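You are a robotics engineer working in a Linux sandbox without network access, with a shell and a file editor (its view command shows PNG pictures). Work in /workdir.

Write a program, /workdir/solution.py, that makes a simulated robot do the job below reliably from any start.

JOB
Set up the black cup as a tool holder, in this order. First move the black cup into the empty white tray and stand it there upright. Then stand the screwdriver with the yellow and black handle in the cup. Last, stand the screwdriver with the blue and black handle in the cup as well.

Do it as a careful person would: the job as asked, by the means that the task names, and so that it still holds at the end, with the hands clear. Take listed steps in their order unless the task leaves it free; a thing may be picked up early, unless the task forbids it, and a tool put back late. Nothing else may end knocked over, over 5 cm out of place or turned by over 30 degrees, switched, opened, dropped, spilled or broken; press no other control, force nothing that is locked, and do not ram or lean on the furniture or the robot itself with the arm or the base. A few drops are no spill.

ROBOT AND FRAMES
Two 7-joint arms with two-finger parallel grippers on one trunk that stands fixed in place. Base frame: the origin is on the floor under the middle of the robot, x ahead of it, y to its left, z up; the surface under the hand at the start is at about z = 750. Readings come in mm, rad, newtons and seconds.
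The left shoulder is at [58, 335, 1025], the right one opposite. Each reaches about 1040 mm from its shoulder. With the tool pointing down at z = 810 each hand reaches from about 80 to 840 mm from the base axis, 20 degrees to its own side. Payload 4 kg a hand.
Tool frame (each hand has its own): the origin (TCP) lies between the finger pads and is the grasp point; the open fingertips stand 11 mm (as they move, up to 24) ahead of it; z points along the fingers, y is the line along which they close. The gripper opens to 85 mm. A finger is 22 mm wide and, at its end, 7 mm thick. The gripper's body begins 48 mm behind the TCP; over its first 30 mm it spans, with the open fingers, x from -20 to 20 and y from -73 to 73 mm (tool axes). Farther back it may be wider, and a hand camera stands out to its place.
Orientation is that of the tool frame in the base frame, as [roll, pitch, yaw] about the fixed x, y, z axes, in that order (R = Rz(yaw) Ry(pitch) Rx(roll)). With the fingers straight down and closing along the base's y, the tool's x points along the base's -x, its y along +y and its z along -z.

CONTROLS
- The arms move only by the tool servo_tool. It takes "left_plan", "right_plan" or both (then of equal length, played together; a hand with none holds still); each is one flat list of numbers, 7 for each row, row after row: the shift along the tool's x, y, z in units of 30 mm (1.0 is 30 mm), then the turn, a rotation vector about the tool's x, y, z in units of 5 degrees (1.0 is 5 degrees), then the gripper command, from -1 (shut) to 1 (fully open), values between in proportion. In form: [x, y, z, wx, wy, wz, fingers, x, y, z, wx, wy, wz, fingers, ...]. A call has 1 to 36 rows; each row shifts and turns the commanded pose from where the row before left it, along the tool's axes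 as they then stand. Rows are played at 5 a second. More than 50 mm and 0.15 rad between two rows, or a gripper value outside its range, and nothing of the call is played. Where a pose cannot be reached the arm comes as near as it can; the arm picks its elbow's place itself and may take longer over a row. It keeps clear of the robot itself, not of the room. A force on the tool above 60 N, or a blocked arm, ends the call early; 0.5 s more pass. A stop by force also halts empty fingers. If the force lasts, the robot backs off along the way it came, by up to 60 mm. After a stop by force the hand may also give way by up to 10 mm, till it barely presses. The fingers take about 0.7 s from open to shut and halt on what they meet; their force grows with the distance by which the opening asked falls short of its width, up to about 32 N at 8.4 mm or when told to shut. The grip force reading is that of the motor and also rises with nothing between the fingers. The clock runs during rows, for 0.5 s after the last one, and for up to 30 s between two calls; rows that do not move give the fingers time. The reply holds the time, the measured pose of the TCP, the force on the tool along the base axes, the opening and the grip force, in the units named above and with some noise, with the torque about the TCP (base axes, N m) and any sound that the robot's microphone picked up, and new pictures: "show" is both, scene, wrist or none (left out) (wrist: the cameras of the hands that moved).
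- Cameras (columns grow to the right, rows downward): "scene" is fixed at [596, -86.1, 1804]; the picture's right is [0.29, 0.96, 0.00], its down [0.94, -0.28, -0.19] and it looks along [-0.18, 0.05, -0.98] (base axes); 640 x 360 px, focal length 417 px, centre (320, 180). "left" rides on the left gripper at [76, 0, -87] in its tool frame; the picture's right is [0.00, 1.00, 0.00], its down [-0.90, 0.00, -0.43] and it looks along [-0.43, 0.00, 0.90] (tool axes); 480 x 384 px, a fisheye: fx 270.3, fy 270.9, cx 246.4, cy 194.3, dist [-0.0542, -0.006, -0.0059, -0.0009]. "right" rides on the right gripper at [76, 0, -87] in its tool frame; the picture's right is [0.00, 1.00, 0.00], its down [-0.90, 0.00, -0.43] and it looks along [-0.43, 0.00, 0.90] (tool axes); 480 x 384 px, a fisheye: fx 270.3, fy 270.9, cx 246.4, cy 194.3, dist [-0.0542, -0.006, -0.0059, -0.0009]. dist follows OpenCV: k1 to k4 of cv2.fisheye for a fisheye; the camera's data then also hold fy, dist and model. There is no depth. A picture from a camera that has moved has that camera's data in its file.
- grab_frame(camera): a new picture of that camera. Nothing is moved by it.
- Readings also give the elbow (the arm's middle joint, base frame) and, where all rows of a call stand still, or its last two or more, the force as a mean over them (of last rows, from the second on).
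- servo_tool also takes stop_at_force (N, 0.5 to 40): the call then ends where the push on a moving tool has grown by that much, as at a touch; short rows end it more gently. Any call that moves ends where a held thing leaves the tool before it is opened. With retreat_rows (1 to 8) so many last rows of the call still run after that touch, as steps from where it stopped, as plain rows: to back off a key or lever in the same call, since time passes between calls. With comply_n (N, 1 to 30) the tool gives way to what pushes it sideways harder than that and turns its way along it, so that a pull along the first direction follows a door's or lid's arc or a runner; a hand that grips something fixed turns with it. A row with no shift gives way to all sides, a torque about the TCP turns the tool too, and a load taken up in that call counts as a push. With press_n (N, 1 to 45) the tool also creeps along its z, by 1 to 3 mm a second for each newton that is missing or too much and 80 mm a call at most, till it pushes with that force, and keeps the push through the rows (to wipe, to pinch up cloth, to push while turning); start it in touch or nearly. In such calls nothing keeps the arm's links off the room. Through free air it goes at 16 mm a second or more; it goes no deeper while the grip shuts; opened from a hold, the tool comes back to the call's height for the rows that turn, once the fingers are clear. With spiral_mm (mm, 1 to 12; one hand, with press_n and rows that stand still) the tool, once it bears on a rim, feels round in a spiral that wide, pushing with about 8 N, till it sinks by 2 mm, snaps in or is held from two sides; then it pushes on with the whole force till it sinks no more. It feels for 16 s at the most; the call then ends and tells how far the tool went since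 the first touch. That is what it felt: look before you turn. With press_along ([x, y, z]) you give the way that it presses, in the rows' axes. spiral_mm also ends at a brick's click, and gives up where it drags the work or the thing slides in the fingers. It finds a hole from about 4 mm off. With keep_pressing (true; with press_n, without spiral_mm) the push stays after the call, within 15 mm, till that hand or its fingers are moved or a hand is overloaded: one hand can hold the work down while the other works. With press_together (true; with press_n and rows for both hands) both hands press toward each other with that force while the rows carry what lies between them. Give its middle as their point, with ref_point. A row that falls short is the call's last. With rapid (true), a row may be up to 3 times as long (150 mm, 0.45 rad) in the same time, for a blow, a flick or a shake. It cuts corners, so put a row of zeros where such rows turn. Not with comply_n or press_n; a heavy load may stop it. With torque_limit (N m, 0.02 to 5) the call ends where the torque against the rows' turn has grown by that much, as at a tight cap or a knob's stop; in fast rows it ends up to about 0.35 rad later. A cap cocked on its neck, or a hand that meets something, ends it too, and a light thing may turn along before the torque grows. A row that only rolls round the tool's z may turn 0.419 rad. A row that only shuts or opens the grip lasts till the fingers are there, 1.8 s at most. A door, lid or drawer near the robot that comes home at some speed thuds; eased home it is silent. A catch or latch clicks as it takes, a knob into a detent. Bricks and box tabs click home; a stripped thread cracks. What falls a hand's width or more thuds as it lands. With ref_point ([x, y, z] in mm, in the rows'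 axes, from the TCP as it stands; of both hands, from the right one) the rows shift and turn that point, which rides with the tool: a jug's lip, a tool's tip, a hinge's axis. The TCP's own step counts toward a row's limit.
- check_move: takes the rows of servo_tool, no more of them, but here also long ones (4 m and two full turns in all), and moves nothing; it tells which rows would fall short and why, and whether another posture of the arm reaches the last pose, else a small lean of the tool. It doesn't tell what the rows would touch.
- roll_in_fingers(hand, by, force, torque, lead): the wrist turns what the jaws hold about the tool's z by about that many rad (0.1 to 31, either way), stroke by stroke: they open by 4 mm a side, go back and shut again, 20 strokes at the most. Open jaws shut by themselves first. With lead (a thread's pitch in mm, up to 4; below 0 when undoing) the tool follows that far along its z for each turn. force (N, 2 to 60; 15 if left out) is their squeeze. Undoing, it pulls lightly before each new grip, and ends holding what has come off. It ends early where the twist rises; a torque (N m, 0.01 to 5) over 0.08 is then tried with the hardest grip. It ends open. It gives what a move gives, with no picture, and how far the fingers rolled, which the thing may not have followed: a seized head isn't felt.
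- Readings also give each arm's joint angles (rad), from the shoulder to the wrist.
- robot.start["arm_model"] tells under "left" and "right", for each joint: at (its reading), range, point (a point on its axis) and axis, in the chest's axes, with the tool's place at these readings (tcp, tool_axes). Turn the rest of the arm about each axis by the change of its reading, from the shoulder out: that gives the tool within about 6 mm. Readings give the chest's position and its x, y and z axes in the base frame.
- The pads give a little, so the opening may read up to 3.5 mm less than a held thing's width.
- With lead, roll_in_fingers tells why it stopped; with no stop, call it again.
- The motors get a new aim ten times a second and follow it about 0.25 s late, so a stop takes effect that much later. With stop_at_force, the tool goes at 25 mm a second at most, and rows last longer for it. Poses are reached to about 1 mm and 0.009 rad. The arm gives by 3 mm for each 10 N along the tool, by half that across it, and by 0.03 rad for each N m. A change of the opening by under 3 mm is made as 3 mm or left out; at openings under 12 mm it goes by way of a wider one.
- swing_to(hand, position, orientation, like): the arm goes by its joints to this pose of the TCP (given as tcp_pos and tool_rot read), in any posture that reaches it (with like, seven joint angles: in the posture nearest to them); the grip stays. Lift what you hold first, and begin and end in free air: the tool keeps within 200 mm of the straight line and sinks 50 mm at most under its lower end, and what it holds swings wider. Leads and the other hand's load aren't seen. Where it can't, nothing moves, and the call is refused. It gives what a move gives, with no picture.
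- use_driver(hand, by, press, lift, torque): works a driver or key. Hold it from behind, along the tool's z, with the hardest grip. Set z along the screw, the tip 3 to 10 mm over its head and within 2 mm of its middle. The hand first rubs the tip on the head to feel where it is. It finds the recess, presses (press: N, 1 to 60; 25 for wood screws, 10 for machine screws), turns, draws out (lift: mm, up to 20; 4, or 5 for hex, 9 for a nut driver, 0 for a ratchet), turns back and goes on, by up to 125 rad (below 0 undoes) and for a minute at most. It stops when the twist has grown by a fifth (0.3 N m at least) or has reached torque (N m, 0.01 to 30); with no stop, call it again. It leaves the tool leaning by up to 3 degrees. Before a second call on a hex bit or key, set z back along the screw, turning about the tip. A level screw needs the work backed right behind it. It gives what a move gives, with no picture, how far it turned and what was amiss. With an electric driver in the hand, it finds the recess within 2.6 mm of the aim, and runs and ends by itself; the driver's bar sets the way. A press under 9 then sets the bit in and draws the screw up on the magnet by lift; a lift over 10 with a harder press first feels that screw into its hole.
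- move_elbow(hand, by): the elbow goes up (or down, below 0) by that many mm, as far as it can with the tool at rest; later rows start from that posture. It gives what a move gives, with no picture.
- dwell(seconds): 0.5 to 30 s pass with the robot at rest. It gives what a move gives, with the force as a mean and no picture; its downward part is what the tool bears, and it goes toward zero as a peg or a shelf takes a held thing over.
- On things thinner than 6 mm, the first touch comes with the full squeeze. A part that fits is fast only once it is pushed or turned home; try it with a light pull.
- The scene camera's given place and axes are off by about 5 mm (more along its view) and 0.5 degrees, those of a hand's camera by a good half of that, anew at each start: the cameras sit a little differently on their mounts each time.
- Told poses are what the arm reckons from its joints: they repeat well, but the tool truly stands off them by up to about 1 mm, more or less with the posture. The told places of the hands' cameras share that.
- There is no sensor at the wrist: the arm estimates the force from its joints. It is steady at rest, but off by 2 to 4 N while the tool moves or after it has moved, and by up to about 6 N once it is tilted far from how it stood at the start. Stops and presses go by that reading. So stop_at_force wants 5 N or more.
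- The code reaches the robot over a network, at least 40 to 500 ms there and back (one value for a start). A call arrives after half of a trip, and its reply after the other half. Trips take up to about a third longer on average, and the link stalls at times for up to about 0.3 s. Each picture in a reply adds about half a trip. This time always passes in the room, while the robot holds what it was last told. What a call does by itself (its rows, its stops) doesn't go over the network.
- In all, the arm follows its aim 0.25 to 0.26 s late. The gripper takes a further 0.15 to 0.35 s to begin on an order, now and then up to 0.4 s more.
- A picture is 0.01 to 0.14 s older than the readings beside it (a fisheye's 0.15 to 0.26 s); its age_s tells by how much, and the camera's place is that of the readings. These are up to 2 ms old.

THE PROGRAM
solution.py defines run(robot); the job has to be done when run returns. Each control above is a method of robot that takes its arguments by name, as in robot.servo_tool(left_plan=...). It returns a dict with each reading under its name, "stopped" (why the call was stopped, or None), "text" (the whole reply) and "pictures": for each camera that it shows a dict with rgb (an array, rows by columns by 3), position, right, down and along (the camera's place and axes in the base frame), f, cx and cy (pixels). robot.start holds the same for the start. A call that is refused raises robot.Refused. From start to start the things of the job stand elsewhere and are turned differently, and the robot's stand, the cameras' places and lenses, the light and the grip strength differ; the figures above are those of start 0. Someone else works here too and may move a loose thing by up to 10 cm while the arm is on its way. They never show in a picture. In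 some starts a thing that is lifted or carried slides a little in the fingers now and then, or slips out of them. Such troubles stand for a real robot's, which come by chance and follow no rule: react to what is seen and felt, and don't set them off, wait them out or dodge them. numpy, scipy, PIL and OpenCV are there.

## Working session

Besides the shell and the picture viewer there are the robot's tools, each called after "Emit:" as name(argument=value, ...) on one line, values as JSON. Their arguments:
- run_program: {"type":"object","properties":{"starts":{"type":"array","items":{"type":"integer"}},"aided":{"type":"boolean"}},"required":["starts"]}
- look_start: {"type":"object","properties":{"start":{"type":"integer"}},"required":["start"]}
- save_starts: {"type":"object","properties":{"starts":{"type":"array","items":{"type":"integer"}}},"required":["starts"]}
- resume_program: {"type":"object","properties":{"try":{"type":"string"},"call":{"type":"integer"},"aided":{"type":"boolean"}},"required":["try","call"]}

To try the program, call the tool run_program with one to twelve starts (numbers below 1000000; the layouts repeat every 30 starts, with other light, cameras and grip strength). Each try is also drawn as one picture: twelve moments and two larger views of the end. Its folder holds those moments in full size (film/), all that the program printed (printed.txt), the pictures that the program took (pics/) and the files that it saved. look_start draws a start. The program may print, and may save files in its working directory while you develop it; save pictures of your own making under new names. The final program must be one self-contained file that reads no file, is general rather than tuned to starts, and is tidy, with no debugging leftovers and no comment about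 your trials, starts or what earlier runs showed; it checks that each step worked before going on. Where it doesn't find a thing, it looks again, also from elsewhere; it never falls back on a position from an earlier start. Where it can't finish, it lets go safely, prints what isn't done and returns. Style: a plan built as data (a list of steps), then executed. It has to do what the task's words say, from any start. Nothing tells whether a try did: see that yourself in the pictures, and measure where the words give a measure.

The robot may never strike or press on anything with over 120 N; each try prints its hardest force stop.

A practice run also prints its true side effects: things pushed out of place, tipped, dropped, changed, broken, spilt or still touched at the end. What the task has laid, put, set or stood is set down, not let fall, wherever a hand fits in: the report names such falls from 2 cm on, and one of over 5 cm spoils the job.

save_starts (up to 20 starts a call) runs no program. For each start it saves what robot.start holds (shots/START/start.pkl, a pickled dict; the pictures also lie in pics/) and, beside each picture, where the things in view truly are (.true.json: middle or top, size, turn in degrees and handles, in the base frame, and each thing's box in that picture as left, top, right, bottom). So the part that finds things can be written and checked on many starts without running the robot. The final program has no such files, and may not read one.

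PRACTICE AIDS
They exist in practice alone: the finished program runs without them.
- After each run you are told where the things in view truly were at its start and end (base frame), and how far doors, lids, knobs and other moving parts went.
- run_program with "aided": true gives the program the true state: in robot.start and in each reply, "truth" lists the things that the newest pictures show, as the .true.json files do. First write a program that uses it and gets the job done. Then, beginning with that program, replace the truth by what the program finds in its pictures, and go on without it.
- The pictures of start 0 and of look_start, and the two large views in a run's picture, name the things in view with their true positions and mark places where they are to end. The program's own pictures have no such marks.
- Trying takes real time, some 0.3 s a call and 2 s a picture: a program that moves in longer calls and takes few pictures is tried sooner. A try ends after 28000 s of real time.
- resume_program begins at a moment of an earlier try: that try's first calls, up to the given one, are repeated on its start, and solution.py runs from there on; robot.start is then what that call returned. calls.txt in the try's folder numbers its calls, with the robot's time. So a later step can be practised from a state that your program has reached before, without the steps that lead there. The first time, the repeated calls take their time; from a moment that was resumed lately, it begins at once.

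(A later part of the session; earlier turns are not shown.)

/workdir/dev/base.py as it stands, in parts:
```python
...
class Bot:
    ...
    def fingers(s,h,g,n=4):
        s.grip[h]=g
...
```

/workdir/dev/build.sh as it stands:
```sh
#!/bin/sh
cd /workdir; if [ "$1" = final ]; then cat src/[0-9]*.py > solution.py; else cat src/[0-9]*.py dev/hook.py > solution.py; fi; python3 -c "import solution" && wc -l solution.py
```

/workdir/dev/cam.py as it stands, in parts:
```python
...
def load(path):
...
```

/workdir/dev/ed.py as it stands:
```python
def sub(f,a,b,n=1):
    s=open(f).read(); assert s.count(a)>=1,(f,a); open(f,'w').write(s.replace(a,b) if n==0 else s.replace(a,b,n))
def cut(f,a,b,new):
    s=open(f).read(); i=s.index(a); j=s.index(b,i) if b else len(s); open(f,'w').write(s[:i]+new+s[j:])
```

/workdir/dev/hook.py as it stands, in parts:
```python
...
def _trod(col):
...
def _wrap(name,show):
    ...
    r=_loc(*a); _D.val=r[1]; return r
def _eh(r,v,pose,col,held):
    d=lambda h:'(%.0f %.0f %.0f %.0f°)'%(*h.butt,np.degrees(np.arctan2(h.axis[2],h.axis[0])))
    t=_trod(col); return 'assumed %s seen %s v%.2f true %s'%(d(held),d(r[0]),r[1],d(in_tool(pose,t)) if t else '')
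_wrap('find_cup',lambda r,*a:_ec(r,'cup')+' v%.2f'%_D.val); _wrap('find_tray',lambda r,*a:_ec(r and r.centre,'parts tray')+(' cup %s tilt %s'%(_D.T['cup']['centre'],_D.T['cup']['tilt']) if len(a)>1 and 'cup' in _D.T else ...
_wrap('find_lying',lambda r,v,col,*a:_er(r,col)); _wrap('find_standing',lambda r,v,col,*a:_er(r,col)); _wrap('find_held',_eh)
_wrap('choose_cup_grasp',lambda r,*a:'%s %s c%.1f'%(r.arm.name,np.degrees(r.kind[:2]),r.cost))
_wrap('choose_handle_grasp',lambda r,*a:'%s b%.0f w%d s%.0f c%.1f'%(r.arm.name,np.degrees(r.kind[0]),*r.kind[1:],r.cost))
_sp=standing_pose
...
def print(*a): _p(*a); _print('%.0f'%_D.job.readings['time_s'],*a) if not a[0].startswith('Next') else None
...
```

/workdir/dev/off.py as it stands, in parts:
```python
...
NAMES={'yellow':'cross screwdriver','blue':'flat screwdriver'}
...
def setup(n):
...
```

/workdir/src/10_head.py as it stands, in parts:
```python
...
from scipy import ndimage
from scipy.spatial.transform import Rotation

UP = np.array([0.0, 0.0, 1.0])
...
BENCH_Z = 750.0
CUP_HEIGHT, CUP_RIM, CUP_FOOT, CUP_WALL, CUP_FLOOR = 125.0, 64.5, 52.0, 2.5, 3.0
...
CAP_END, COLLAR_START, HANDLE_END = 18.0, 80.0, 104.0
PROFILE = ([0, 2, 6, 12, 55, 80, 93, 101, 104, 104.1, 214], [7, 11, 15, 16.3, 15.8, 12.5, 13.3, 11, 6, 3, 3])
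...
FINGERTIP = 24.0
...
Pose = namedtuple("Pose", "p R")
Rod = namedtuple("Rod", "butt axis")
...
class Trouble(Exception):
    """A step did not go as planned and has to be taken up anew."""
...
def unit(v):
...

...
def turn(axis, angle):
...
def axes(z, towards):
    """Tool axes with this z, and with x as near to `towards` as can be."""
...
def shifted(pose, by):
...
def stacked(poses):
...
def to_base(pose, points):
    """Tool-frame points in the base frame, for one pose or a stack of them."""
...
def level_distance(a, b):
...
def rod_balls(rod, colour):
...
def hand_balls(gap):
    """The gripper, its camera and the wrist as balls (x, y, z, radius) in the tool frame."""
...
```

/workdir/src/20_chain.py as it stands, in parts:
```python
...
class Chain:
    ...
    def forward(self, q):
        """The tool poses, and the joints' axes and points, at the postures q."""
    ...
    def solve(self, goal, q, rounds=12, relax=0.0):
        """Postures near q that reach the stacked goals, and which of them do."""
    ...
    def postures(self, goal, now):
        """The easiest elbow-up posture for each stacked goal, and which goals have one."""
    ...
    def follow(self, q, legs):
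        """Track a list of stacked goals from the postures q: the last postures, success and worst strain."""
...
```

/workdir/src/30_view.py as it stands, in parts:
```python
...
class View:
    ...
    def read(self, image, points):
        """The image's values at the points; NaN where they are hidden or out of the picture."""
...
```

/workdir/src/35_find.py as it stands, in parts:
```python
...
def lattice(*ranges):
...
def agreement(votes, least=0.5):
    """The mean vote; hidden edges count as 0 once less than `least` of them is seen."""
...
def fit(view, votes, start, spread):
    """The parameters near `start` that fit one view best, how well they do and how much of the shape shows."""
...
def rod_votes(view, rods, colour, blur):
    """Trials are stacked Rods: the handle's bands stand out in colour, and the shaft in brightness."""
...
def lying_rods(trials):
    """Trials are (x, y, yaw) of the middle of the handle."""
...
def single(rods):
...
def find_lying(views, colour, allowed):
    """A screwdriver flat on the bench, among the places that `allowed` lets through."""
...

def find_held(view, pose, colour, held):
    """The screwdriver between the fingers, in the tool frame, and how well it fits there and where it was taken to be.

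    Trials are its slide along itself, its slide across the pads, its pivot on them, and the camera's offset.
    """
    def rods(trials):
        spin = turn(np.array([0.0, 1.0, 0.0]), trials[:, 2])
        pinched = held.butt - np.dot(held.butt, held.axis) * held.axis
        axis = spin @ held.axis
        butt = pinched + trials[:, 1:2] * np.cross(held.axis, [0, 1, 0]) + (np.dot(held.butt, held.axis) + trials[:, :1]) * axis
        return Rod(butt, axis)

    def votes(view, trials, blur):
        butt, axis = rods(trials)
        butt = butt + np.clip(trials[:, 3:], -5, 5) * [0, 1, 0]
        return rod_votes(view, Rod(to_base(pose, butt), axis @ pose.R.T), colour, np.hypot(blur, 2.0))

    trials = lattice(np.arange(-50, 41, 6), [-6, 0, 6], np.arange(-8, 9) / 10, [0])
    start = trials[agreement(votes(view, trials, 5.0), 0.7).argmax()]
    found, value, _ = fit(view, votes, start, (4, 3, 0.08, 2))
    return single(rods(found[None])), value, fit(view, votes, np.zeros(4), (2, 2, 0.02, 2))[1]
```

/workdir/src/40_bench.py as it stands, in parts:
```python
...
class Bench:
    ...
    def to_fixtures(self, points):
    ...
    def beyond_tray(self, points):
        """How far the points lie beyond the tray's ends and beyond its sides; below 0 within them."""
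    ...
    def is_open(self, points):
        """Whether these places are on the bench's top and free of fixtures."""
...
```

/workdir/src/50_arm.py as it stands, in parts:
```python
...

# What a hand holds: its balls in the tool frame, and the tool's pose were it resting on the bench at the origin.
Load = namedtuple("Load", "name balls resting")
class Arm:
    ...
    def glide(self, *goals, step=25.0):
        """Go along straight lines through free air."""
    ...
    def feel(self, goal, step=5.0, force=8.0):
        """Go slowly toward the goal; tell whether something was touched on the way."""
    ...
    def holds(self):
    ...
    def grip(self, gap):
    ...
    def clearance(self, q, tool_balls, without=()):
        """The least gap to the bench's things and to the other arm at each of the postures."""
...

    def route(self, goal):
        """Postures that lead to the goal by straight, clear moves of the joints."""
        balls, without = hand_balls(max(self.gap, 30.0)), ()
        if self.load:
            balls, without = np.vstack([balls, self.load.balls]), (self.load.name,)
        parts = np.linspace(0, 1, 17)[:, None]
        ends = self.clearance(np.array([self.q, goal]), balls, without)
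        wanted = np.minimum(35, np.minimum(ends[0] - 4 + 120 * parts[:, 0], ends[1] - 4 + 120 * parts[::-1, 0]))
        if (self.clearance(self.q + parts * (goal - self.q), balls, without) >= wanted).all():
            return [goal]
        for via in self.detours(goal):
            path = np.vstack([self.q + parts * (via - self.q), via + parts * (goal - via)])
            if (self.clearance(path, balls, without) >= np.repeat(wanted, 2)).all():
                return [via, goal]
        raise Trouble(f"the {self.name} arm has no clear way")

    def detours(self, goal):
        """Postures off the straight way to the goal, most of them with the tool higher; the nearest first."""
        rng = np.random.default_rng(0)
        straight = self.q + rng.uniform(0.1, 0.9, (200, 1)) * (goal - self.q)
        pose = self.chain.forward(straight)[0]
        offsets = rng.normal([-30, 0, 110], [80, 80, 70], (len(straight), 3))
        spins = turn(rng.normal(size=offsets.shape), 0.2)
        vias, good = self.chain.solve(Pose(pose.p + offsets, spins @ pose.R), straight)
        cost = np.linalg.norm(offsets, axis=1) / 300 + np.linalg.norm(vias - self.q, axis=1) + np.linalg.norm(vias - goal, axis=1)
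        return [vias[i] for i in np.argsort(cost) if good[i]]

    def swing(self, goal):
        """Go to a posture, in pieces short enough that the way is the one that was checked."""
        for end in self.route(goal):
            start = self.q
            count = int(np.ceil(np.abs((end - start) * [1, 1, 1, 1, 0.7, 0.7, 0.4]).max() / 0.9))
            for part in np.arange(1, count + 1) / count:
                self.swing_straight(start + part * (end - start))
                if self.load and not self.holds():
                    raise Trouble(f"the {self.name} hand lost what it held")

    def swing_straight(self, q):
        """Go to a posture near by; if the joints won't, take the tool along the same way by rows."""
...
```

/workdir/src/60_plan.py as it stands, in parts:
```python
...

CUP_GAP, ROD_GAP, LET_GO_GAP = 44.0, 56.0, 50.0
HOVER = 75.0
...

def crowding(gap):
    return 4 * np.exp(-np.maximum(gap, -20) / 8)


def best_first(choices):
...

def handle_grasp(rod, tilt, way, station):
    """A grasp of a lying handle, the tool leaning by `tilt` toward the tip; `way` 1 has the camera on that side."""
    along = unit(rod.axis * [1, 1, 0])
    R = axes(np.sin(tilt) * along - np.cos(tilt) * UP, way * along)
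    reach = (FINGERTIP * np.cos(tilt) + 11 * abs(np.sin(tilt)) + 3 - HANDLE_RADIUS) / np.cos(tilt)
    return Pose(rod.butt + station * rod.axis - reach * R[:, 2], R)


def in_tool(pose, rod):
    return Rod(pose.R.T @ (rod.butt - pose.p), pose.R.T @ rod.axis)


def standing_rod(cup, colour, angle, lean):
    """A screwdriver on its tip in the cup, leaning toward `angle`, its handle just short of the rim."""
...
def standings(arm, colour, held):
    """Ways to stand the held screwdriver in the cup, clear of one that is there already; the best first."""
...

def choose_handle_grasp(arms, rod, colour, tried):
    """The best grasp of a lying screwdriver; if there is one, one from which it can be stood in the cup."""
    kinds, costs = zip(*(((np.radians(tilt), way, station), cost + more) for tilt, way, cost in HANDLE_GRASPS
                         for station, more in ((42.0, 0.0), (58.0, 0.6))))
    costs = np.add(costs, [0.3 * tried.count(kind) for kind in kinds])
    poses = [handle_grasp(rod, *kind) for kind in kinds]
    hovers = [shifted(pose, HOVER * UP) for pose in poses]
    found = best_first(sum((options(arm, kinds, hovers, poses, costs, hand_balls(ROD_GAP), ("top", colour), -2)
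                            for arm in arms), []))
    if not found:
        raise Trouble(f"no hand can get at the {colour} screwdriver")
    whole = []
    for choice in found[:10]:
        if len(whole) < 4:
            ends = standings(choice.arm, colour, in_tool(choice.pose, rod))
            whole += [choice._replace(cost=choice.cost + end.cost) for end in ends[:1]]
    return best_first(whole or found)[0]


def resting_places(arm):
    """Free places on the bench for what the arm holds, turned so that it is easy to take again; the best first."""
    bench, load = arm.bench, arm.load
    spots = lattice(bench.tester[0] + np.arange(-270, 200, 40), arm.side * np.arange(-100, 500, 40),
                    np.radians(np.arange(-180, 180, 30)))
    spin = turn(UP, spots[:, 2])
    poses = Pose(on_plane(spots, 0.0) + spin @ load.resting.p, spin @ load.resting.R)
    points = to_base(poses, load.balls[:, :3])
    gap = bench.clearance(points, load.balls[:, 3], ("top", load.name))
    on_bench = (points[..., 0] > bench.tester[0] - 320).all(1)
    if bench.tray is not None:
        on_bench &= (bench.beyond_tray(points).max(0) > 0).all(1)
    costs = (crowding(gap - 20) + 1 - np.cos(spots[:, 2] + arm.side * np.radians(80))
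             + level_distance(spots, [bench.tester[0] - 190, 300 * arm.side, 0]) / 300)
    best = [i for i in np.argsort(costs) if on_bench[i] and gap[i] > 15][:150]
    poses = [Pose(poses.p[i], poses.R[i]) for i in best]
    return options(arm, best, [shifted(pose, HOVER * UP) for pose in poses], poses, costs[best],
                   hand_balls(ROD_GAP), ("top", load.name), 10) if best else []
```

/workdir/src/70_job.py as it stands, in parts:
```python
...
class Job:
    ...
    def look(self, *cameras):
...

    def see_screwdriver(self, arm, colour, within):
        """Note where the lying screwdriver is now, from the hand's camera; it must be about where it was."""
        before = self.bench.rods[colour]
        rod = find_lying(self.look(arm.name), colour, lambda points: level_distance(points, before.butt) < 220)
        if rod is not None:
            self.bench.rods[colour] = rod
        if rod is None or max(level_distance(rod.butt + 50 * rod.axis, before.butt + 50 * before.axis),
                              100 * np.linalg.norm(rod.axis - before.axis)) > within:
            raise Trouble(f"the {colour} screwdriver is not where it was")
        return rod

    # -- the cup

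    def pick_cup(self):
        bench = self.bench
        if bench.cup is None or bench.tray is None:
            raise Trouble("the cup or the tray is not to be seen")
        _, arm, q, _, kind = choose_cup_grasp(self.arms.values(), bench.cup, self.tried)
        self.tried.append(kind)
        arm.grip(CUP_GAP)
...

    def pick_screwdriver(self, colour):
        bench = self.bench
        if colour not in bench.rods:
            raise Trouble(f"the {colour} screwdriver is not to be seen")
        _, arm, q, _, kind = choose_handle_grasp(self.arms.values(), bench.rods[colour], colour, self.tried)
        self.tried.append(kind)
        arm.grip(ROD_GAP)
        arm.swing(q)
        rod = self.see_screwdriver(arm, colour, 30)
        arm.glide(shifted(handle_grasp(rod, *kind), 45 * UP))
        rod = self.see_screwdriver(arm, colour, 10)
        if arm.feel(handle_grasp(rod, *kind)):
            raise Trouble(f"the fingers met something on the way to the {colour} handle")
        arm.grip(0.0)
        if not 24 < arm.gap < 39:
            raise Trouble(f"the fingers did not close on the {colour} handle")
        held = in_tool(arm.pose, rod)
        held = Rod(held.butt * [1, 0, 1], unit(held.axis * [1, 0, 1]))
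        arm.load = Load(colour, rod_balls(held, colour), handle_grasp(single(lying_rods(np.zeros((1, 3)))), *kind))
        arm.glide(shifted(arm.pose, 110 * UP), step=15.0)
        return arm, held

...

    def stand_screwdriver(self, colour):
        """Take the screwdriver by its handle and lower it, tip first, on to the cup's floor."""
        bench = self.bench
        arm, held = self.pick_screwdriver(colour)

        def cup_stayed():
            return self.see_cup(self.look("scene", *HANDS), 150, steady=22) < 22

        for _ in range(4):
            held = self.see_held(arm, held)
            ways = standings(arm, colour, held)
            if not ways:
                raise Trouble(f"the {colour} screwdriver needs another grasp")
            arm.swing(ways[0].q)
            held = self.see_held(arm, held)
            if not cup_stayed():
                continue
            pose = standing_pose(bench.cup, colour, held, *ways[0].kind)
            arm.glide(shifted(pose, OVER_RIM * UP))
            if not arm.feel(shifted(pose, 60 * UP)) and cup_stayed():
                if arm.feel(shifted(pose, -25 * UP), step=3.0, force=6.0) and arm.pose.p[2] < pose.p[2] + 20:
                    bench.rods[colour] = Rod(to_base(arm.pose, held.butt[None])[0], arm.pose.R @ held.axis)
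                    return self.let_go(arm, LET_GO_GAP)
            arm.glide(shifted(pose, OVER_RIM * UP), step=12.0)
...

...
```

```bash
cd /workdir && python3 - <<'EOF'
exec(open('/workdir/dev/ed.py').read())
f='src/35_find.py'
cut(f,'def find_held',None,'''def find_slide(view, pose, colour, held):
    """How far a screwdriver has slid along itself from `held`, in the tool frame; None if it doesn't show like that."""
    def votes(view, trials, blur):
        slide, off_axis, off_side, pivot = np.clip(trials, [-60, -6, -5, -0.15], [60, 6, 5, 0.15]).T[..., None]
        across, lever = np.cross(held.axis, [0, 1, 0]), np.dot(held.butt, held.axis)
        butt = held.butt + slide * held.axis + (off_axis + lever * pivot) * across + off_side * [0, 1, 0]
        rods = Rod(to_base(pose, butt), unit(held.axis + pivot * across) @ pose.R.T)
        return rod_votes(view, rods, colour, np.hypot(blur, 2.0))

    trials = lattice(np.arange(-54, 43, 4), [-4, 0, 4], [-3, 0, 3], [-0.1, 0, 0.1])
    found, value, _ = fit(view, votes, trials[agreement(votes(view, trials, 4.0), 0.7).argmax()], (4, 3, 2, 0.06))
    return found[0] if value > 0.45 else None
''')

f='src/50_arm.py'
cut(f,'    def route(self','    def swing(self','''    def route(self, goal):
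        """Postures that lead to the goal by straight, clear moves of the joints."""
        balls, without = hand_balls(max(self.gap, 30.0)), ()
        if self.load:
            balls, without = np.vstack([balls, self.load.balls]), (self.load.name,)
        stops = np.vstack([self.q, goal, self.detours(goal)])
        room = np.minimum(self.clearance(stops, balls, without), ROOM + 4) - 4
        parts = np.linspace(0, 1, 17)
        lengths = np.linalg.norm(stops[:, None] - stops, axis=-1) + 0.3 + (ROOM - room) / 20
        lengths[2:][room[2:] < ROOM / 2] = np.inf

        def is_clear(a, b):
            gaps = self.clearance(stops[a] + parts[:, None] * (stops[b] - stops[a]), balls, without)
            return (gaps >= np.minimum(ROOM, np.minimum(room[a] + 60 * parts, room[b] + 60 * parts[::-1]))).all()

        for _ in range(400):
            _, before = csgraph.dijkstra(lengths, indices=0, return_predecessors=True)
            if before[1] < 0:
                break
            way = [1]
            while way[0] != 0:
                way.insert(0, before[way[0]])
            blocked = [leg for leg in zip(way, way[1:]) if not is_clear(*leg)]
            if not blocked:
                return stops[way[1:]]
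            lengths[tuple(zip(*blocked))] = np.inf
        raise Trouble(f"the {self.name} arm has no clear way")

    def detours(self, goal):
        """Postures off the straight way to the goal, most of them with the tool higher."""
        rng = np.random.default_rng(0)
        straight = self.q + np.clip(rng.uniform(-0.3, 1.3, (80, 1)), 0, 1) * (goal - self.q)
        pose = self.chain.forward(straight)[0]
        offsets = rng.normal([-30, 0, 100], [60, 60, 60], pose.p.shape)
        vias, good = self.chain.solve(Pose(pose.p + offsets, turn(rng.normal(size=offsets.shape), 0.12) @ pose.R), straight)
        return vias[good]

''')
sub(f,'# What a hand holds:','ROOM = 35.0\n\n# What a hand holds:')
sub('src/10_head.py','from scipy.spatial','from scipy.sparse import csgraph\nfrom scipy.spatial')

f='src/60_plan.py'
cut(f,'CUP_GAP, ROD_GAP','def crowding','''CUP_GAP, LET_GO_GAP = 44.0, 50.0
HOVER = 75.0
CARRY_HEIGHT = 60.0
LOOKOUT_HEIGHT = 425.0
OVER_RIM = CUP_HEIGHT + 25.0
LEAN = np.radians(13)

# A grasp of a lying screwdriver at a station along it: the tool tilts toward the tip and rolls to the side;
# `way` is 1 with the camera toward the tip; `gap` is the opening on the way down.
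Grasp = namedtuple("Grasp", "station gap tilt way roll")
Choice = namedtuple("Choice", "cost arm q pose kind")


def screwdriver_grasps():
    """All grasps with their costs.  Those of the shaft only serve to fetch a screwdriver out of a tight place."""
    rolls = {0: 0.0, -12: 0.6, 12: 0.6, -24: 1.5, 24: 1.5}
    handle = product({42: 0.0, 58: 0.6}.items(), {56: 0.0, 44: 1.0}.items(),
                     {(45, 1): 0.0, (38, 1): 0.1, (30, 1): 0.3, (20, 1): 0.6, (10, 1): 0.9, (0, 1): 1.2, (-12, 1): 1.8,
                      (28, -1): 0.7, (15, -1): 0.9, (0, -1): 1.2, (-12, -1): 1.8}.items(), rolls.items())
    shaft = product({122: 1.0, 150: 1.5, 180: 2.5}.items(), [(26, 0.0)],
                    [((tilt, way), abs(tilt) / 40) for tilt in (-30, -15, 0, 15, 30) for way in (-1, 1)],
                    {**rolls, -36: 2.0, 36: 2.0}.items())
    grasps = {}
    for parts in [*handle, *shaft]:
        (station, gap, (tilt, way), roll), costs = zip(*parts)
        grasps[Grasp(station, gap, np.radians(tilt), way, np.radians(roll))] = sum(costs)
    return grasps


def lifted(pose, by=HOVER):
    """The pose raised, with no move across the fingers."""
    across = pose.R[:, 1]
    return shifted(pose, by * unit(UP - across[2] * across))


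def backed_off(pose, by=HOVER):
    """The pose drawn back and up, with no move across the fingers."""
    return shifted(pose, by * unit(lifted(pose, 1.0).p - pose.p - pose.R[:, 2]))


def options(arm, kinds, hovers, poses, costs, balls, without, least_gap):
    """The poses that the arm can go straight to from their hovers, with the hover's posture; the best first."""
    room = arm.bench.clearance(to_base(stacked(poses), balls[:, :3]), balls[:, 3], without)
    worth = [i for i in np.argsort(costs + crowding(room)) if room[i] > least_gap]
    if not worth:
        return []
    q, good = arm.chain.postures(stacked([hovers[i] for i in worth]), arm.q)
    end, reached, strain = arm.chain.follow(q, [stacked([poses[i] for i in worth])])
    gap = np.minimum(arm.clearance(end, balls, without), arm.clearance((q + end) / 2, balls, without))
    cost = np.asarray(costs)[worth] + strain + 0.08 * np.abs(q - arm.q).max(1) + crowding(gap)
    return best_first(Choice(cost[k], arm, q[k], poses[i], kinds[i])
                      for k, i in enumerate(worth) if good[k] and reached[k] and gap[k] > least_gap)


''')
cut(f,'def handle_grasp','def in_tool','''def grasp_pose(rod, grasp):
    """The tool's pose for this grasp: as deep as the bench lets the fingertips go."""
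    down = turn(rod.axis, grasp.roll) @ axes(rod.axis, -UP)[:, 0]
    R = axes(np.sin(grasp.tilt) * rod.axis + np.cos(grasp.tilt) * down, grasp.way * rod.axis)
    middle = rod.butt + grasp.station * rod.axis
    tips_below = np.abs(R[2]) @ [11, grasp.gap / 2 + 3, FINGERTIP]
    reach = max((BENCH_Z + 3 + tips_below - middle[2]) / -R[2, 2], 8.0)
    return Pose(middle - reach * R[:, 2], R)


''')
cut(f,'def choose_handle_grasp','def resting_places','''def choose_grasp(arms, rod, colour, tried):
    """The best grasp of a lying screwdriver; much rather one from which it can be stood in the cup."""
    grasps = {grasp: cost + tried.count(grasp) for grasp, cost in screwdriver_grasps().items()}
    poses = {grasp: grasp_pose(rod, grasp) for grasp in grasps}
    found = []
    for arm, gap in product(arms, {grasp.gap for grasp in grasps}):
        kinds = [grasp for grasp in grasps if grasp.gap == gap and in_tool(poses[grasp], rod._replace(
            butt=rod.butt + grasp.station * rod.axis)).butt[2] < FINGERTIP - 2.5]
        found += options(arm, kinds, [lifted(poses[kind]) for kind in kinds], [poses[kind] for kind in kinds],
                         [grasps[kind] for kind in kinds], hand_balls(gap), ("top", colour), -2)
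    if not found:
        raise Trouble(f"no hand can get at the {colour} screwdriver")
    whole = [choice._replace(cost=choice.cost + 6) for choice in found]
    for choice in [choice for choice in best_first(found) if choice.kind.station < HANDLE_END][:12]:
        if choice.cost + 0.5 < best_first(whole)[0].cost:
            ends = standings(choice.arm, colour, in_tool(choice.pose, rod))
            whole += [choice._replace(cost=choice.cost + end.cost) for end in ends[:1]]
    return best_first(whole)[0]


''')
sub(f,'[shifted(pose, HOVER * UP) for pose in poses], poses, costs[best],\n                   hand_balls(ROD_GAP)','[lifted(pose) for pose in poses], poses, costs[best],\n                   hand_balls(LET_GO_GAP)')

f='src/70_job.py'
cut(f,'    def see_screwdriver','    # -- the cup','''    def screwdriver_stayed(self, arm, colour, within):
        """Note where the lying screwdriver is now, from the hand's camera; tell whether that is where it was."""
        before = self.bench.rods[colour]
        rod = find_lying(self.look(arm.name), colour, lambda points: level_distance(points, before.butt) < 260)
        if rod is None:
            raise Trouble(f"the {colour} screwdriver is not where it was")
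        self.bench.rods[colour] = rod
        return max(level_distance(rod.butt + 50 * rod.axis, before.butt + 50 * before.axis),
                   100 * np.linalg.norm(rod.axis - before.axis)) < within

''')
cut(f,'    def pick_screwdriver','    def stand_screwdriver','''    def reach_screwdriver(self, colour):
        """Bring a hand close over the screwdriver, following it if it turns out to lie elsewhere."""
        rods = self.bench.rods
        if colour not in rods:
            raise Trouble(f"the {colour} screwdriver is not to be seen")
        _, arm, q, _, grasp = choose_grasp(self.arms.values(), rods[colour], colour, self.tried)
        self.tried.append(grasp)
        arm.grip(grasp.gap)
        arm.swing(q)
        if self.screwdriver_stayed(arm, colour, 30):
            arm.glide(lifted(grasp_pose(rods[colour], grasp), 45))
            if self.screwdriver_stayed(arm, colour, 10):
                return arm, grasp
        raise Trouble(f"the {colour} screwdriver has moved")

    def pick_screwdriver(self, colour):
        arm, grasp = self.reach_screwdriver(colour)
        rod = self.bench.rods[colour]
        if arm.feel(grasp_pose(rod, grasp)):
            raise Trouble(f"the fingers met something on the way to the {colour} screwdriver")
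        arm.grip(0.0)
        if not arm.holds() or abs(arm.gap - 2 * np.interp(grasp.station, *PROFILE)) > 8:
            raise Trouble(f"the fingers did not close on the {colour} screwdriver")
        held = in_tool(arm.pose, rod)
        held = Rod(held.butt * [1, 0, 1], unit(held.axis * [1, 0, 1]))
        arm.load = Load(colour, rod_balls(held, colour), grasp_pose(single(lying_rods(np.zeros((1, 3)))), grasp))
        arm.glide(lifted(arm.pose, 110), step=15.0)
        if grasp.station > HANDLE_END:
            raise Trouble(f"the {colour} screwdriver needs another grasp")
        return arm, held

    def see_held(self, arm, held):
        """The screwdriver in the tool frame: as it was taken, unless it shows to have slid."""
        colour = arm.load.name
        slide = find_slide(self.look(arm.name)[0], arm.pose, colour, held)
        if slide is None:
            raise Trouble(f"the {colour} screwdriver does not sit right in the fingers")
        if abs(slide) > 12:
            held = Rod(held.butt + slide * held.axis, held.axis)
            arm.load = arm.load._replace(balls=rod_balls(held, colour))
        return held

''')
sub(f,'150, steady=22) < 22','150, steady=35) < 35')
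f='dev/hook.py'
cut(f,'def _eh(',"_wrap('find_cup'",'''def _eh(r,v,pose,col,held):
    d=lambda h:'(%.0f %.0f %.0f %.0f°)'%(*h.butt,np.degrees(np.arctan2(h.axis[2],h.axis[0])))
    t=_trod(col); return 'assumed %s slide %s true %s'%(d(held),r if r is None else round(r),d(in_tool(pose,t)) if t else '')
''')
sub(f,"_wrap('find_held',_eh)","_wrap('find_slide',_eh)")
sub(f,"_wrap('choose_handle_grasp',lambda r,*a:'%s b%.0f w%d s%.0f c%.1f'%(r.arm.name,np.degrees(r.kind[0]),*r.kind[1:],r.cost))","_wrap('choose_grasp',lambda r,*a:'%s s%d g%d b%.0f w%d r%.0f c%.1f'%(r.arm.name,*r.kind[:2],np.degrees(r.kind[2]),r.kind[3],np.degrees(r.kind[4]),r.cost))")
EOF
cat > /tmp/t1.py <<'EOF'
exec(open('/workdir/dev/off.py').read())
def show(r): return '%s s%d g%d b%.0f w%d r%.0f c%.1f'%(r.arm.name[0],*r.kind[:2],np.degrees(r.kind[2]),r.kind[3],np.degrees(r.kind[4]),r.cost)
for n in range(int(sys.argv[1]),30,2):
    b,arms,T=setup(n); b.cup=b.tray.centre+4*UP; out=[]
    for col in NAMES:
        t=time.time()
        try:
            c=choose_grasp(arms,b.rods[col],col,[]); s=show(c); t1=time.time()-t; a=c.arm; r1=len(a.route(c.q))
            held=in_tool(c.pose,b.rods[col]); W=standings(a,col,held) if c.kind.station<104 else []
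            a.readings[a.name+'_joint angles']=a.chain.follow(c.q[None],[stacked([lifted(c.pose,110)])])[0][0]; a.readings[a.name+'_finger_gap']=33
            a.load=Load(col,rod_balls(held,col),grasp_pose(single(lying_rods(np.zeros((1,3)))),c.kind)); t=time.time()
            r2=len(a.route((W or resting_places(a))[0].q)); out.append('%s %s %.0fs legs %d %d %.1fs'%(s,'' if W else 'REGRASP',t1,r1,r2,time.time()-t))
            b.rods[col]=standing_rod(b.cup,col,W[0].kind[0],.3) if W else b.rods[col]
        except Trouble as e: out.append(str(e).upper())
        for a in arms: a.load=None; a.readings[a.name+'_joint angles']=a.rest
    print(n,' | '.join(out))
EOF
(python3 /tmp/t1.py 0 > /tmp/o1 2>&1 &  python3 /tmp/t1.py 1 > /tmp/o2 2>&1; wait); cat /tmp/o1 /tmp/o2 | sort -n
```

```text
0 l s42 g56 b30 w1 r0 c1.9  2s legs 1 2 0.1s | l s42 g56 b38 w1 r0 c1.5  1s legs 2 3 0.4s
1 l s42 g56 b30 w1 r0 c1.9  3s legs 1 2 0.1s | r s42 g56 b28 w-1 r0 c2.1  3s legs 1 2 0.2s
2 r s42 g56 b30 w1 r0 c1.8  2s legs 1 2 0.1s | l s42 g56 b20 w1 r0 c2.4  4s legs 2 2 0.2s
3 l s42 g56 b30 w1 r0 c1.6  2s legs 1 2 0.1s | l s42 g56 b45 w1 r0 c1.3  1s legs 1 3 0.3s
4 l s42 g56 b28 w-1 r0 c1.3  2s legs 1 2 0.2s | r s42 g56 b20 w1 r0 c2.8  4s legs 1 2 0.2s
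5 r s42 g56 b38 w1 r0 c1.0  1s legs 1 2 0.1s | r s42 g56 b30 w1 r0 c1.8  2s legs 1 2 0.1s
6 r s42 g56 b45 w1 r0 c0.9  2s legs 2 2 0.1s | r s42 g56 b38 w1 r0 c1.8  3s legs 1 2 0.1s
7 l s42 g56 b45 w1 r0 c2.0  1s legs 1 2 0.0s | r s42 g56 b28 w-1 r0 c1.5  3s legs 1 2 0.2s
8 l s42 g56 b30 w1 r0 c1.6  1s legs 1 2 0.1s | l s58 g56 b0 w1 r12 c5.6  4s legs 2 3 0.4s
9 r s42 g56 b45 w1 r0 c0.7  1s legs 2 2 0.1s | l s42 g56 b45 w1 r0 c1.3  3s legs 1 2 0.0s
10 l s42 g56 b28 w-1 r0 c1.3  2s legs 1 2 0.2s | l s58 g56 b0 w1 r12 c5.5  3s legs 2 3 0.4s
11 r s42 g56 b20 w1 r-12 c2.4  1s legs 1 2 0.1s | r s42 g56 b45 w1 r0 c1.6  2s legs 1 2 0.2s
12 l s42 g56 b28 w-1 r0 c1.3  1s legs 1 2 0.1s | r s42 g56 b20 w1 r0 c2.1  2s legs 1 3 0.4s
13 r s42 g56 b38 w1 r0 c1.1  2s legs 1 2 0.1s | r s42 g56 b38 w1 r0 c1.7  3s legs 1 2 0.2s
14 r s42 g56 b45 w1 r0 c0.8  1s legs 2 2 0.1s | l s42 g56 b45 w1 r0 c1.3  1s legs 1 2 0.0s
15 r s42 g56 b38 w1 r0 c0.9  1s legs 1 2 0.1s | l s42 g56 b10 w1 r0 c3.3  5s legs 1 2 0.1s
16 l s42 g56 b15 w-1 r0 c2.0  1s legs 2 2 0.1s | r s42 g56 b45 w1 r0 c1.3  1s legs 1 3 0.4s
17 l s42 g56 b15 w-1 r0 c1.7  2s legs 1 2 0.1s | r s42 g56 b28 w-1 r0 c2.3  3s legs 1 2 0.1s
18 r s42 g56 b45 w1 r0 c0.9  2s legs 2 2 0.1s | r s42 g56 b30 w1 r0 c2.3  3s legs 1 2 0.3s
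19 l s42 g56 b28 w-1 r0 c1.5  1s legs 1 2 0.2s | l s42 g56 b20 w1 r0 c1.9  1s legs 2 2 0.1s
20 l s42 g56 b30 w1 r0 c1.7  2s legs 1 2 0.1s | r s42 g56 b45 w1 r0 c1.8  2s legs 1 3 2.9s
21 l s42 g56 b15 w-1 r0 c1.7  2s legs 1 2 0.1s | r s42 g56 b30 w1 r0 c1.5  2s legs 1 2 0.4s
22 r s42 g56 b45 w1 r0 c1.1  1s legs 1 2 0.1s | r s42 g56 b30 w1 r0 c2.3  3s legs 1 2 0.1s
23 l s42 g56 b45 w1 r0 c2.0  1s legs 1 3 0.6s | l s42 g56 b45 w1 r0 c1.3  2s legs 2 2 0.2s
24 r s42 g56 b20 w1 r12 c2.3  2s legs 2 2 0.1s | r s42 g56 b0 w1 r-12 c5.0  3s legs 1 2 0.1s
25 l s42 g56 b45 w1 r0 c1.3  1s legs 1 2 0.0s | r s42 g56 b-12 w-1 r0 c5.3  2s legs 1 2 0.2s
26 l s42 g56 b15 w-1 r0 c1.7  2s legs 1 2 0.1s | r s42 g56 b38 w1 r0 c1.3  2s legs 1 2 0.1s
27 r s42 g56 b38 w1 r0 c1.2  1s legs 2 2 0.1s | r s42 g56 b45 w1 r0 c1.3  2s legs 1 2 0.1s
28 l s42 g56 b28 w-1 r0 c1.6  2s legs 1 2 0.1s | r s42 g56 b45 w1 r0 c1.6  2s legs 1 2 0.3s
29 l s42 g56 b15 w-1 r12 c3.3  4s legs 1 2 0.3s | r s122 g26 b0 w-1 r0 c7.4 REGRASP 2s legs 1 1 0.5s
```

```bash
cd /workdir && cat > /tmp/t15.py <<'EOF'
exec(open('/workdir/dev/off.py').read())
def show(r): return '%s s%d g%d b%.0f w%d r%.0f c%.1f'%(r.arm.name[0],*r.kind[:2],np.degrees(r.kind[2]),r.kind[3],np.degrees(r.kind[4]),r.cost)
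rng=np.random.default_rng(int(sys.argv[1])); res=[]
for k in range(45):
    n=rng.integers(30); b,arms,T=setup(n); b.cup=b.tray.centre+4*UP; col=['yellow','blue'][k%2]; r0=b.rods.pop(col)
    if col=='blue': b.rods['yellow']=standing_rod(b.cup,'yellow',rng.uniform(0,6.3),.3)
    while True:   # tight places only
        c=r0.butt+52*r0.axis; t=np.r_[c[:2]+rng.uniform(0,.6)*(b.cup-c)[:2]+rng.normal(0,70,2),rng.uniform(-3.2,3.2)]
        r=single(lying_rods(t[None])); B=rod_balls(r,col); g=b.clearance(B[:,:3],B[:,3],('top',))
        if -1<g<12 and b.is_open(B[:6,:3]).all() and (b.beyond_tray(B[:,:3]).max(0)>0).all(): break
    b.rods[col]=r
    try: c=choose_grasp(arms,r,col,[]); res.append('shaft' if c.kind.station>104 else 'handle%d'%(c.cost>6))
    except Trouble as e: res.append('none'); print(n,col,t,'gap %.0f'%g,'tester',b.tester,'cup',b.cup,'fix %.0f'%(b.to_fixtures(B[:,:3])-B[:,3]).min())
print({x:res.count(x) for x in set(res)})
EOF
(python3 /tmp/t15.py 0 > /tmp/o1 2>&1 &  python3 /tmp/t15.py 1 > /tmp/o2 2>&1; wait); cat /tmp/o1 /tmp/o2
python3 - <<'EOF'
exec(open('/workdir/dev/ed.py').read())
sub('src/70_job.py','"""Bring a hand close over the screwdriver, following it if it turns out to lie elsewhere."""','"""Bring a hand close over the screwdriver, and see that it lies still."""')
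EOF
dev/build.sh
```

```text
{'shaft': 2, 'handle1': 3, 'handle0': 40}
{'handle0': 39, 'handle1': 2, 'shaft': 4}
1365 solution.py
```

Emit:
run_program(starts=[10,12,16,19,20,21,29], aided=true)

```text
start 10: the program ran to its end; ended at 266 s after 119 calls; force stops 0; side effects: none; picture: runs/012_start10/film.png
truly, at the start (base frame, mm): cup middle [991.0, 29.0, 813.0], turned 57.0 degrees; parts tray middle [600.0, 2.0, 765.0], turned -90.0 degrees; cross screwdriver middle [474.0, 311.0, 765.0], turned -93.0 degrees; flat screwdriver middle [626.0, -184.0, 765.0], turned -138.0 degrees
truly, at the end (base frame, mm): cup middle [601.0, 3.0, 817.0], turned 22.0 degrees; parts tray middle [600.0, 2.0, 765.0], turned -90.0 degrees; cross screwdriver middle [636.0, -19.0, 859.0], turned 149.0 degrees; flat screwdriver middle [604.0, 45.0, 864.0], turned -96.0 degrees
truly, parts that move: tester hood turns from 0 (shut) to 92 (open) degrees: -0 at the start, -0 to -0 on the way, -0 at the end; inspect button slides from 0 (shut) to 3 (open) mm: -0 at the start, -0 to -0 on the way, -0 at the end; read code button slides from 0 (shut) to 3 (open) mm: -0 at the start, -0 to -0 on the way, -0 at the end; calibrate button slides from 0 (shut) to 3 (open) mm: -0 at the start, -0 to -0 on the way, -0 at the end; tool drawer slides from 0 (shut) to 380 (open) mm: 0 at the start, 0 to 0 on the way, 0 at the end; test button slides from 0 (shut) to 3 (open) mm: -0 at the start, -0 to -0 on the way, -0 at the end; blue bar lamp switch turns from -35 (shut) to 35 (open) degrees: 35 at the start, 35 to 35 on the way, 35 at the end
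266 The job is done.

start 12: the program ran to its end; ended at 290 s after 115 calls; force stops 0; side effects: none; picture: runs/012_start12/film.png
truly, at the start (base frame, mm): cup middle [824.0, -16.0, 813.0], turned -126.0 degrees; parts tray middle [527.0, -94.0, 765.0], turned 107.0 degrees; cross screwdriver middle [473.0, 273.0, 765.0], turned -136.0 degrees; flat screwdriver middle [610.0, -373.0, 765.0], turned 83.0 degrees; tester hood middle [723.0, -215.0, 837.0], turned to -0.0 degrees (shut 0.0, open 92.0)
truly, at the end (base frame, mm): cup middle [529.0, -94.0, 817.0], turned -138.0 degrees; parts tray middle [527.0, -94.0, 765.0], turned 107.0 degrees; cross screwdriver middle [556.0, -125.0, 859.0], turned 130.0 degrees; flat screwdriver middle [498.0, -65.0, 865.0], turned -43.0 degrees
truly, parts that move: tester hood turns from 0 (shut) to 92 (open) degrees: -0 at the start, -0 to -0 on the way, -0 at the end; inspect button slides from 0 (shut) to 3 (open) mm: -0 at the start, -0 to -0 on the way, -0 at the end; test button slides from 0 (shut) to 3 (open) mm: -0 at the start, -0 to -0 on the way, -0 at the end; read code button slides from 0 (shut) to 3 (open) mm: -0 at the start, -0 to -0 on the way, -0 at the end; calibrate button slides from 0 (shut) to 3 (open) mm: -0 at the start, -0 to -0 on the way, -0 at the end; blue bar lamp switch turns from -35 (shut) to 35 (open) degrees: 35 at the start, 35 to 35 on the way, 35 at the end; tool drawer slides from 0 (shut) to 380 (open) mm: 0 at the start, 0 to 0 on the way, 0 at the end; stock cupboard door turns from 0 (shut) to 110 (open) degrees: 0 at the start, 0 to 0 on the way, 0 at the end
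290 The job is done.

start 16: the program ran to its end; ended at 306 s after 118 calls; force stops 0; side effects: none; picture: runs/012_start16/film.png
truly, at the start (base frame, mm): cup middle [980.0, -74.0, 813.0], turned 135.0 degrees; parts tray middle [595.0, -50.0, 765.0], turned -90.0 degrees; cross screwdriver middle [602.0, 241.0, 765.0], turned 169.0 degrees; flat screwdriver middle [599.0, -471.0, 765.0], turned 68.0 degrees; tester hood middle [723.0, -315.0, 837.0], turned to -0.0 degrees (shut 0.0, open 92.0)
truly, at the end (base frame, mm): cup middle [592.0, -50.0, 817.0], turned 170.0 degrees; parts tray middle [595.0, -50.0, 765.0], turned -90.0 degrees; cross screwdriver middle [601.0, -54.0, 842.0], turned 151.0 degrees; flat screwdriver middle [594.0, -9.0, 863.0], turned -91.0 degrees
truly, parts that move: tester hood turns from 0 (shut) to 92 (open) degrees: -0 at the start, -0 to -0 on the way, -0 at the end; inspect button slides from 0 (shut) to 3 (open) mm: -0 at the start, -0 to -0 on the way, -0 at the end; read code button slides from 0 (shut) to 3 (open) mm: -0 at the start, -0 to -0 on the way, -0 at the end; calibrate button slides from 0 (shut) to 3 (open) mm: -0 at the start, -0 to -0 on the way, -0 at the end; test button slides from 0 (shut) to 3 (open) mm: -0 at the start, -0 to -0 on the way, -0 at the end; tool drawer slides from 0 (shut) to 380 (open) mm: 0 at the start, 0 to 0 on the way, 0 at the end; blue bar lamp switch turns from -35 (shut) to 35 (open) degrees: 35 at the start, 35 to 35 on the way, 35 at the end
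306 The job is done.

start 19: the program ran to its end; ended at 352 s after 180 calls; force stops 0; side effects: none; picture: runs/012_start19/film.png
truly, at the start (base frame, mm): cup middle [833.0, 24.0, 813.0], turned -165.0 degrees; parts tray middle [432.0, -100.0, 765.0], turned -177.0 degrees; cross screwdriver middle [422.0, 294.0, 765.0], turned -114.0 degrees; flat screwdriver middle [399.0, -369.0, 765.0], turned -31.0 degrees
truly, at the end (base frame, mm): cup middle [432.0, -102.0, 817.0], turned -180.0 degrees; parts tray middle [432.0, -100.0, 765.0], turned -177.0 degrees; cross screwdriver middle [465.0, -128.0, 859.0], turned 134.0 degrees; flat screwdriver middle [394.0, -132.0, 863.0], turned 14.0 degrees
truly, parts that move: inspect button slides from 0 (shut) to 3 (open) mm: -0 at the start, -0 to -0 on the way, -0 at the end; read code button slides from 0 (shut) to 3 (open) mm: -0 at the start, -0 to -0 on the way, -0 at the end; tester hood turns from 0 (shut) to 92 (open) degrees: -0 at the start, -0 to -0 on the way, -0 at the end; calibrate button slides from 0 (shut) to 3 (open) mm: -0 at the start, -0 to -0 on the way, -0 at the end; blue bar lamp switch turns from -35 (shut) to 35 (open) degrees: 35 at the start, 35 to 35 on the way, 35 at the end; tool drawer slides from 0 (shut) to 380 (open) mm: 0 at the start, 0 to 0 on the way, 0 at the end; test button slides from 0 (shut) to 3 (open) mm: -0 at the start, -0 to -0 on the way, -0 at the end; ring light dial turns from -100 (shut) to 100 (open) degrees: 100 at the start, 100 to 100 on the way, 100 at the end
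206 Trouble: the left hand did not arrive (stopped in row 8 (left hand): the held thing left the tool; the commanded pose is now the measured one).
330 Trouble: no hand can get at the blue screwdriver.
352 The job is done.

start 20: the program ran to its end; ended at 273 s after 120 calls; force stops 0; side effects: none; picture: runs/012_start20/film.png
truly, at the start (base frame, mm): cup middle [881.0, -96.0, 813.0], turned -111.0 degrees; parts tray middle [532.0, -16.0, 765.0], turned -88.0 degrees; cross screwdriver middle [542.0, 406.0, 765.0], turned -26.0 degrees; flat screwdriver middle [482.0, -490.0, 765.0], turned 25.0 degrees; tester hood middle [723.0, -265.0, 837.0], turned to -0.0 degrees (shut 0.0, open 92.0)
truly, at the end (base frame, mm): cup middle [532.0, -17.0, 817.0], turned -95.0 degrees; parts tray middle [532.0, -16.0, 765.0], turned -88.0 degrees; cross screwdriver middle [521.0, -55.0, 858.0], turned 71.0 degrees; flat screwdriver middle [511.0, 19.0, 863.0], turned -56.0 degrees
truly, parts that move: tester hood turns from 0 (shut) to 92 (open) degrees: -0 at the start, -0 to -0 on the way, -0 at the end; inspect button slides from 0 (shut) to 3 (open) mm: -0 at the start, -0 to -0 on the way, -0 at the end; test button slides from 0 (shut) to 3 (open) mm: -0 at the start, -0 to -0 on the way, -0 at the end; tool drawer slides from 0 (shut) to 380 (open) mm: 0 at the start, 0 to 0 on the way, 0 at the end; read code button slides from 0 (shut) to 3 (open) mm: -0 at the start, -0 to -0 on the way, -0 at the end; calibrate button slides from 0 (shut) to 3 (open) mm: -0 at the start, -0 to -0 on the way, -0 at the end; blue bar lamp switch turns from -35 (shut) to 35 (open) degrees: 35 at the start, 35 to 35 on the way, 35 at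 the end; ring light dial turns from -100 (shut) to 100 (open) degrees: 100 at the start, 100 to 100 on the way, 100 at the end
273 The job is done.

start 21: the program ran to its end; ended at 344 s after 165 calls; force stops 0; side effects: none; picture: runs/012_start21/film.png
truly, at the start (base frame, mm): cup middle [949.0, -42.0, 813.0], turned -110.0 degrees; parts tray middle [651.0, 37.0, 765.0], turned 95.0 degrees; cross screwdriver middle [557.0, 262.0, 765.0], turned 145.0 degrees; flat screwdriver middle [593.0, -232.0, 765.0], turned 23.0 degrees
truly, at the end (base frame, mm): cup middle [661.0, 45.0, 817.0], turned -84.0 degrees; parts tray middle [651.0, 37.0, 765.0], turned 95.0 degrees; cross screwdriver middle [696.0, 23.0, 859.0], turned 157.0 degrees; flat screwdriver middle [632.0, 11.0, 862.0], turned 53.0 degrees
truly, parts that move: inspect button slides from 0 (shut) to 3 (open) mm: -0 at the start, -0 to -0 on the way, -0 at the end; read code button slides from 0 (shut) to 3 (open) mm: -0 at the start, -0 to -0 on the way, -0 at the end; tester hood turns from 0 (shut) to 92 (open) degrees: -0 at the start, -0 to -0 on the way, -0 at the end; test button slides from 0 (shut) to 3 (open) mm: -0 at the start, -0 to -0 on the way, -0 at the end; tool drawer slides from 0 (shut) to 380 (open) mm: 0 at the start, 0 to 0 on the way, 0 at the end; calibrate button slides from 0 (shut) to 3 (open) mm: -0 at the start, -0 to -0 on the way, -0 at the end; blue bar lamp switch turns from -35 (shut) to 35 (open) degrees: 35 at the start, 35 to 35 on the way, 35 at the end; ring light dial turns from -100 (shut) to 100 (open) degrees: 100 at the start, 100 to 100 on the way, 100 at the end
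126 Trouble: the left hand did not arrive (stopped in row 4 (left hand): the held thing left the tool; the commanded pose is now the measured one).
253 Trouble: the right arm was stopped (stopped (right hand): the held thing left the tool; the commanded pose is now the measured one).
344 The job is done.

start 29: the program ran to its end; ended at 488 s after 187 calls; force stops 0; side effects: none; picture: runs/012_start29/film.png
truly, at the start (base frame, mm): cup middle [820.0, -89.0, 813.0], turned 22.0 degrees; parts tray middle [438.0, 35.0, 765.0], turned -22.0 degrees; cross screwdriver middle [500.0, 469.0, 765.0], turned -160.0 degrees; flat screwdriver middle [543.0, -283.0, 765.0], turned 127.0 degrees
truly, at the end (base frame, mm): cup middle [445.0, 36.0, 817.0], turned 20.0 degrees; parts tray middle [438.0, 35.0, 765.0], turned -22.0 degrees; cross screwdriver middle [426.0, 0.0, 859.0], turned 62.0 degrees; flat screwdriver middle [484.0, 9.0, 864.0], turned -172.0 degrees
truly, parts that move: tester hood turns from 0 (shut) to 92 (open) degrees: -0 at the start, -0 to -0 on the way, -0 at the end; test button slides from 0 (shut) to 3 (open) mm: -0 at the start, -0 to -0 on the way, -0 at the end; belt speed dial turns from -90 (shut) to 90 (open) degrees: 0 at the start, 0 to 0 on the way, 0 at the end; tool drawer slides from 0 (shut) to 380 (open) mm: 0 at the start, 0 to 0 on the way, 0 at the end; inspect button slides from 0 (shut) to 3 (open) mm: -0 at the start, -0 to -0 on the way, -0 at the end; read code button slides from 0 (shut) to 3 (open) mm: -0 at the start, -0 to -0 on the way, -0 at the end; calibrate button slides from 0 (shut) to 3 (open) mm: -0 at the start, -0 to -0 on the way, -0 at the end; blue bar lamp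 switch turns from -35 (shut) to 35 (open) degrees: 35 at the start, 35 to 35 on the way, 35 at the end
142 Trouble: the yellow screwdriver has moved.
282 Trouble: the blue screwdriver needs another grasp.
362 Trouble: the left arm was stopped (stopped (left hand): the held thing left the tool; the commanded pose is now the measured one).
488 The job is done.
```

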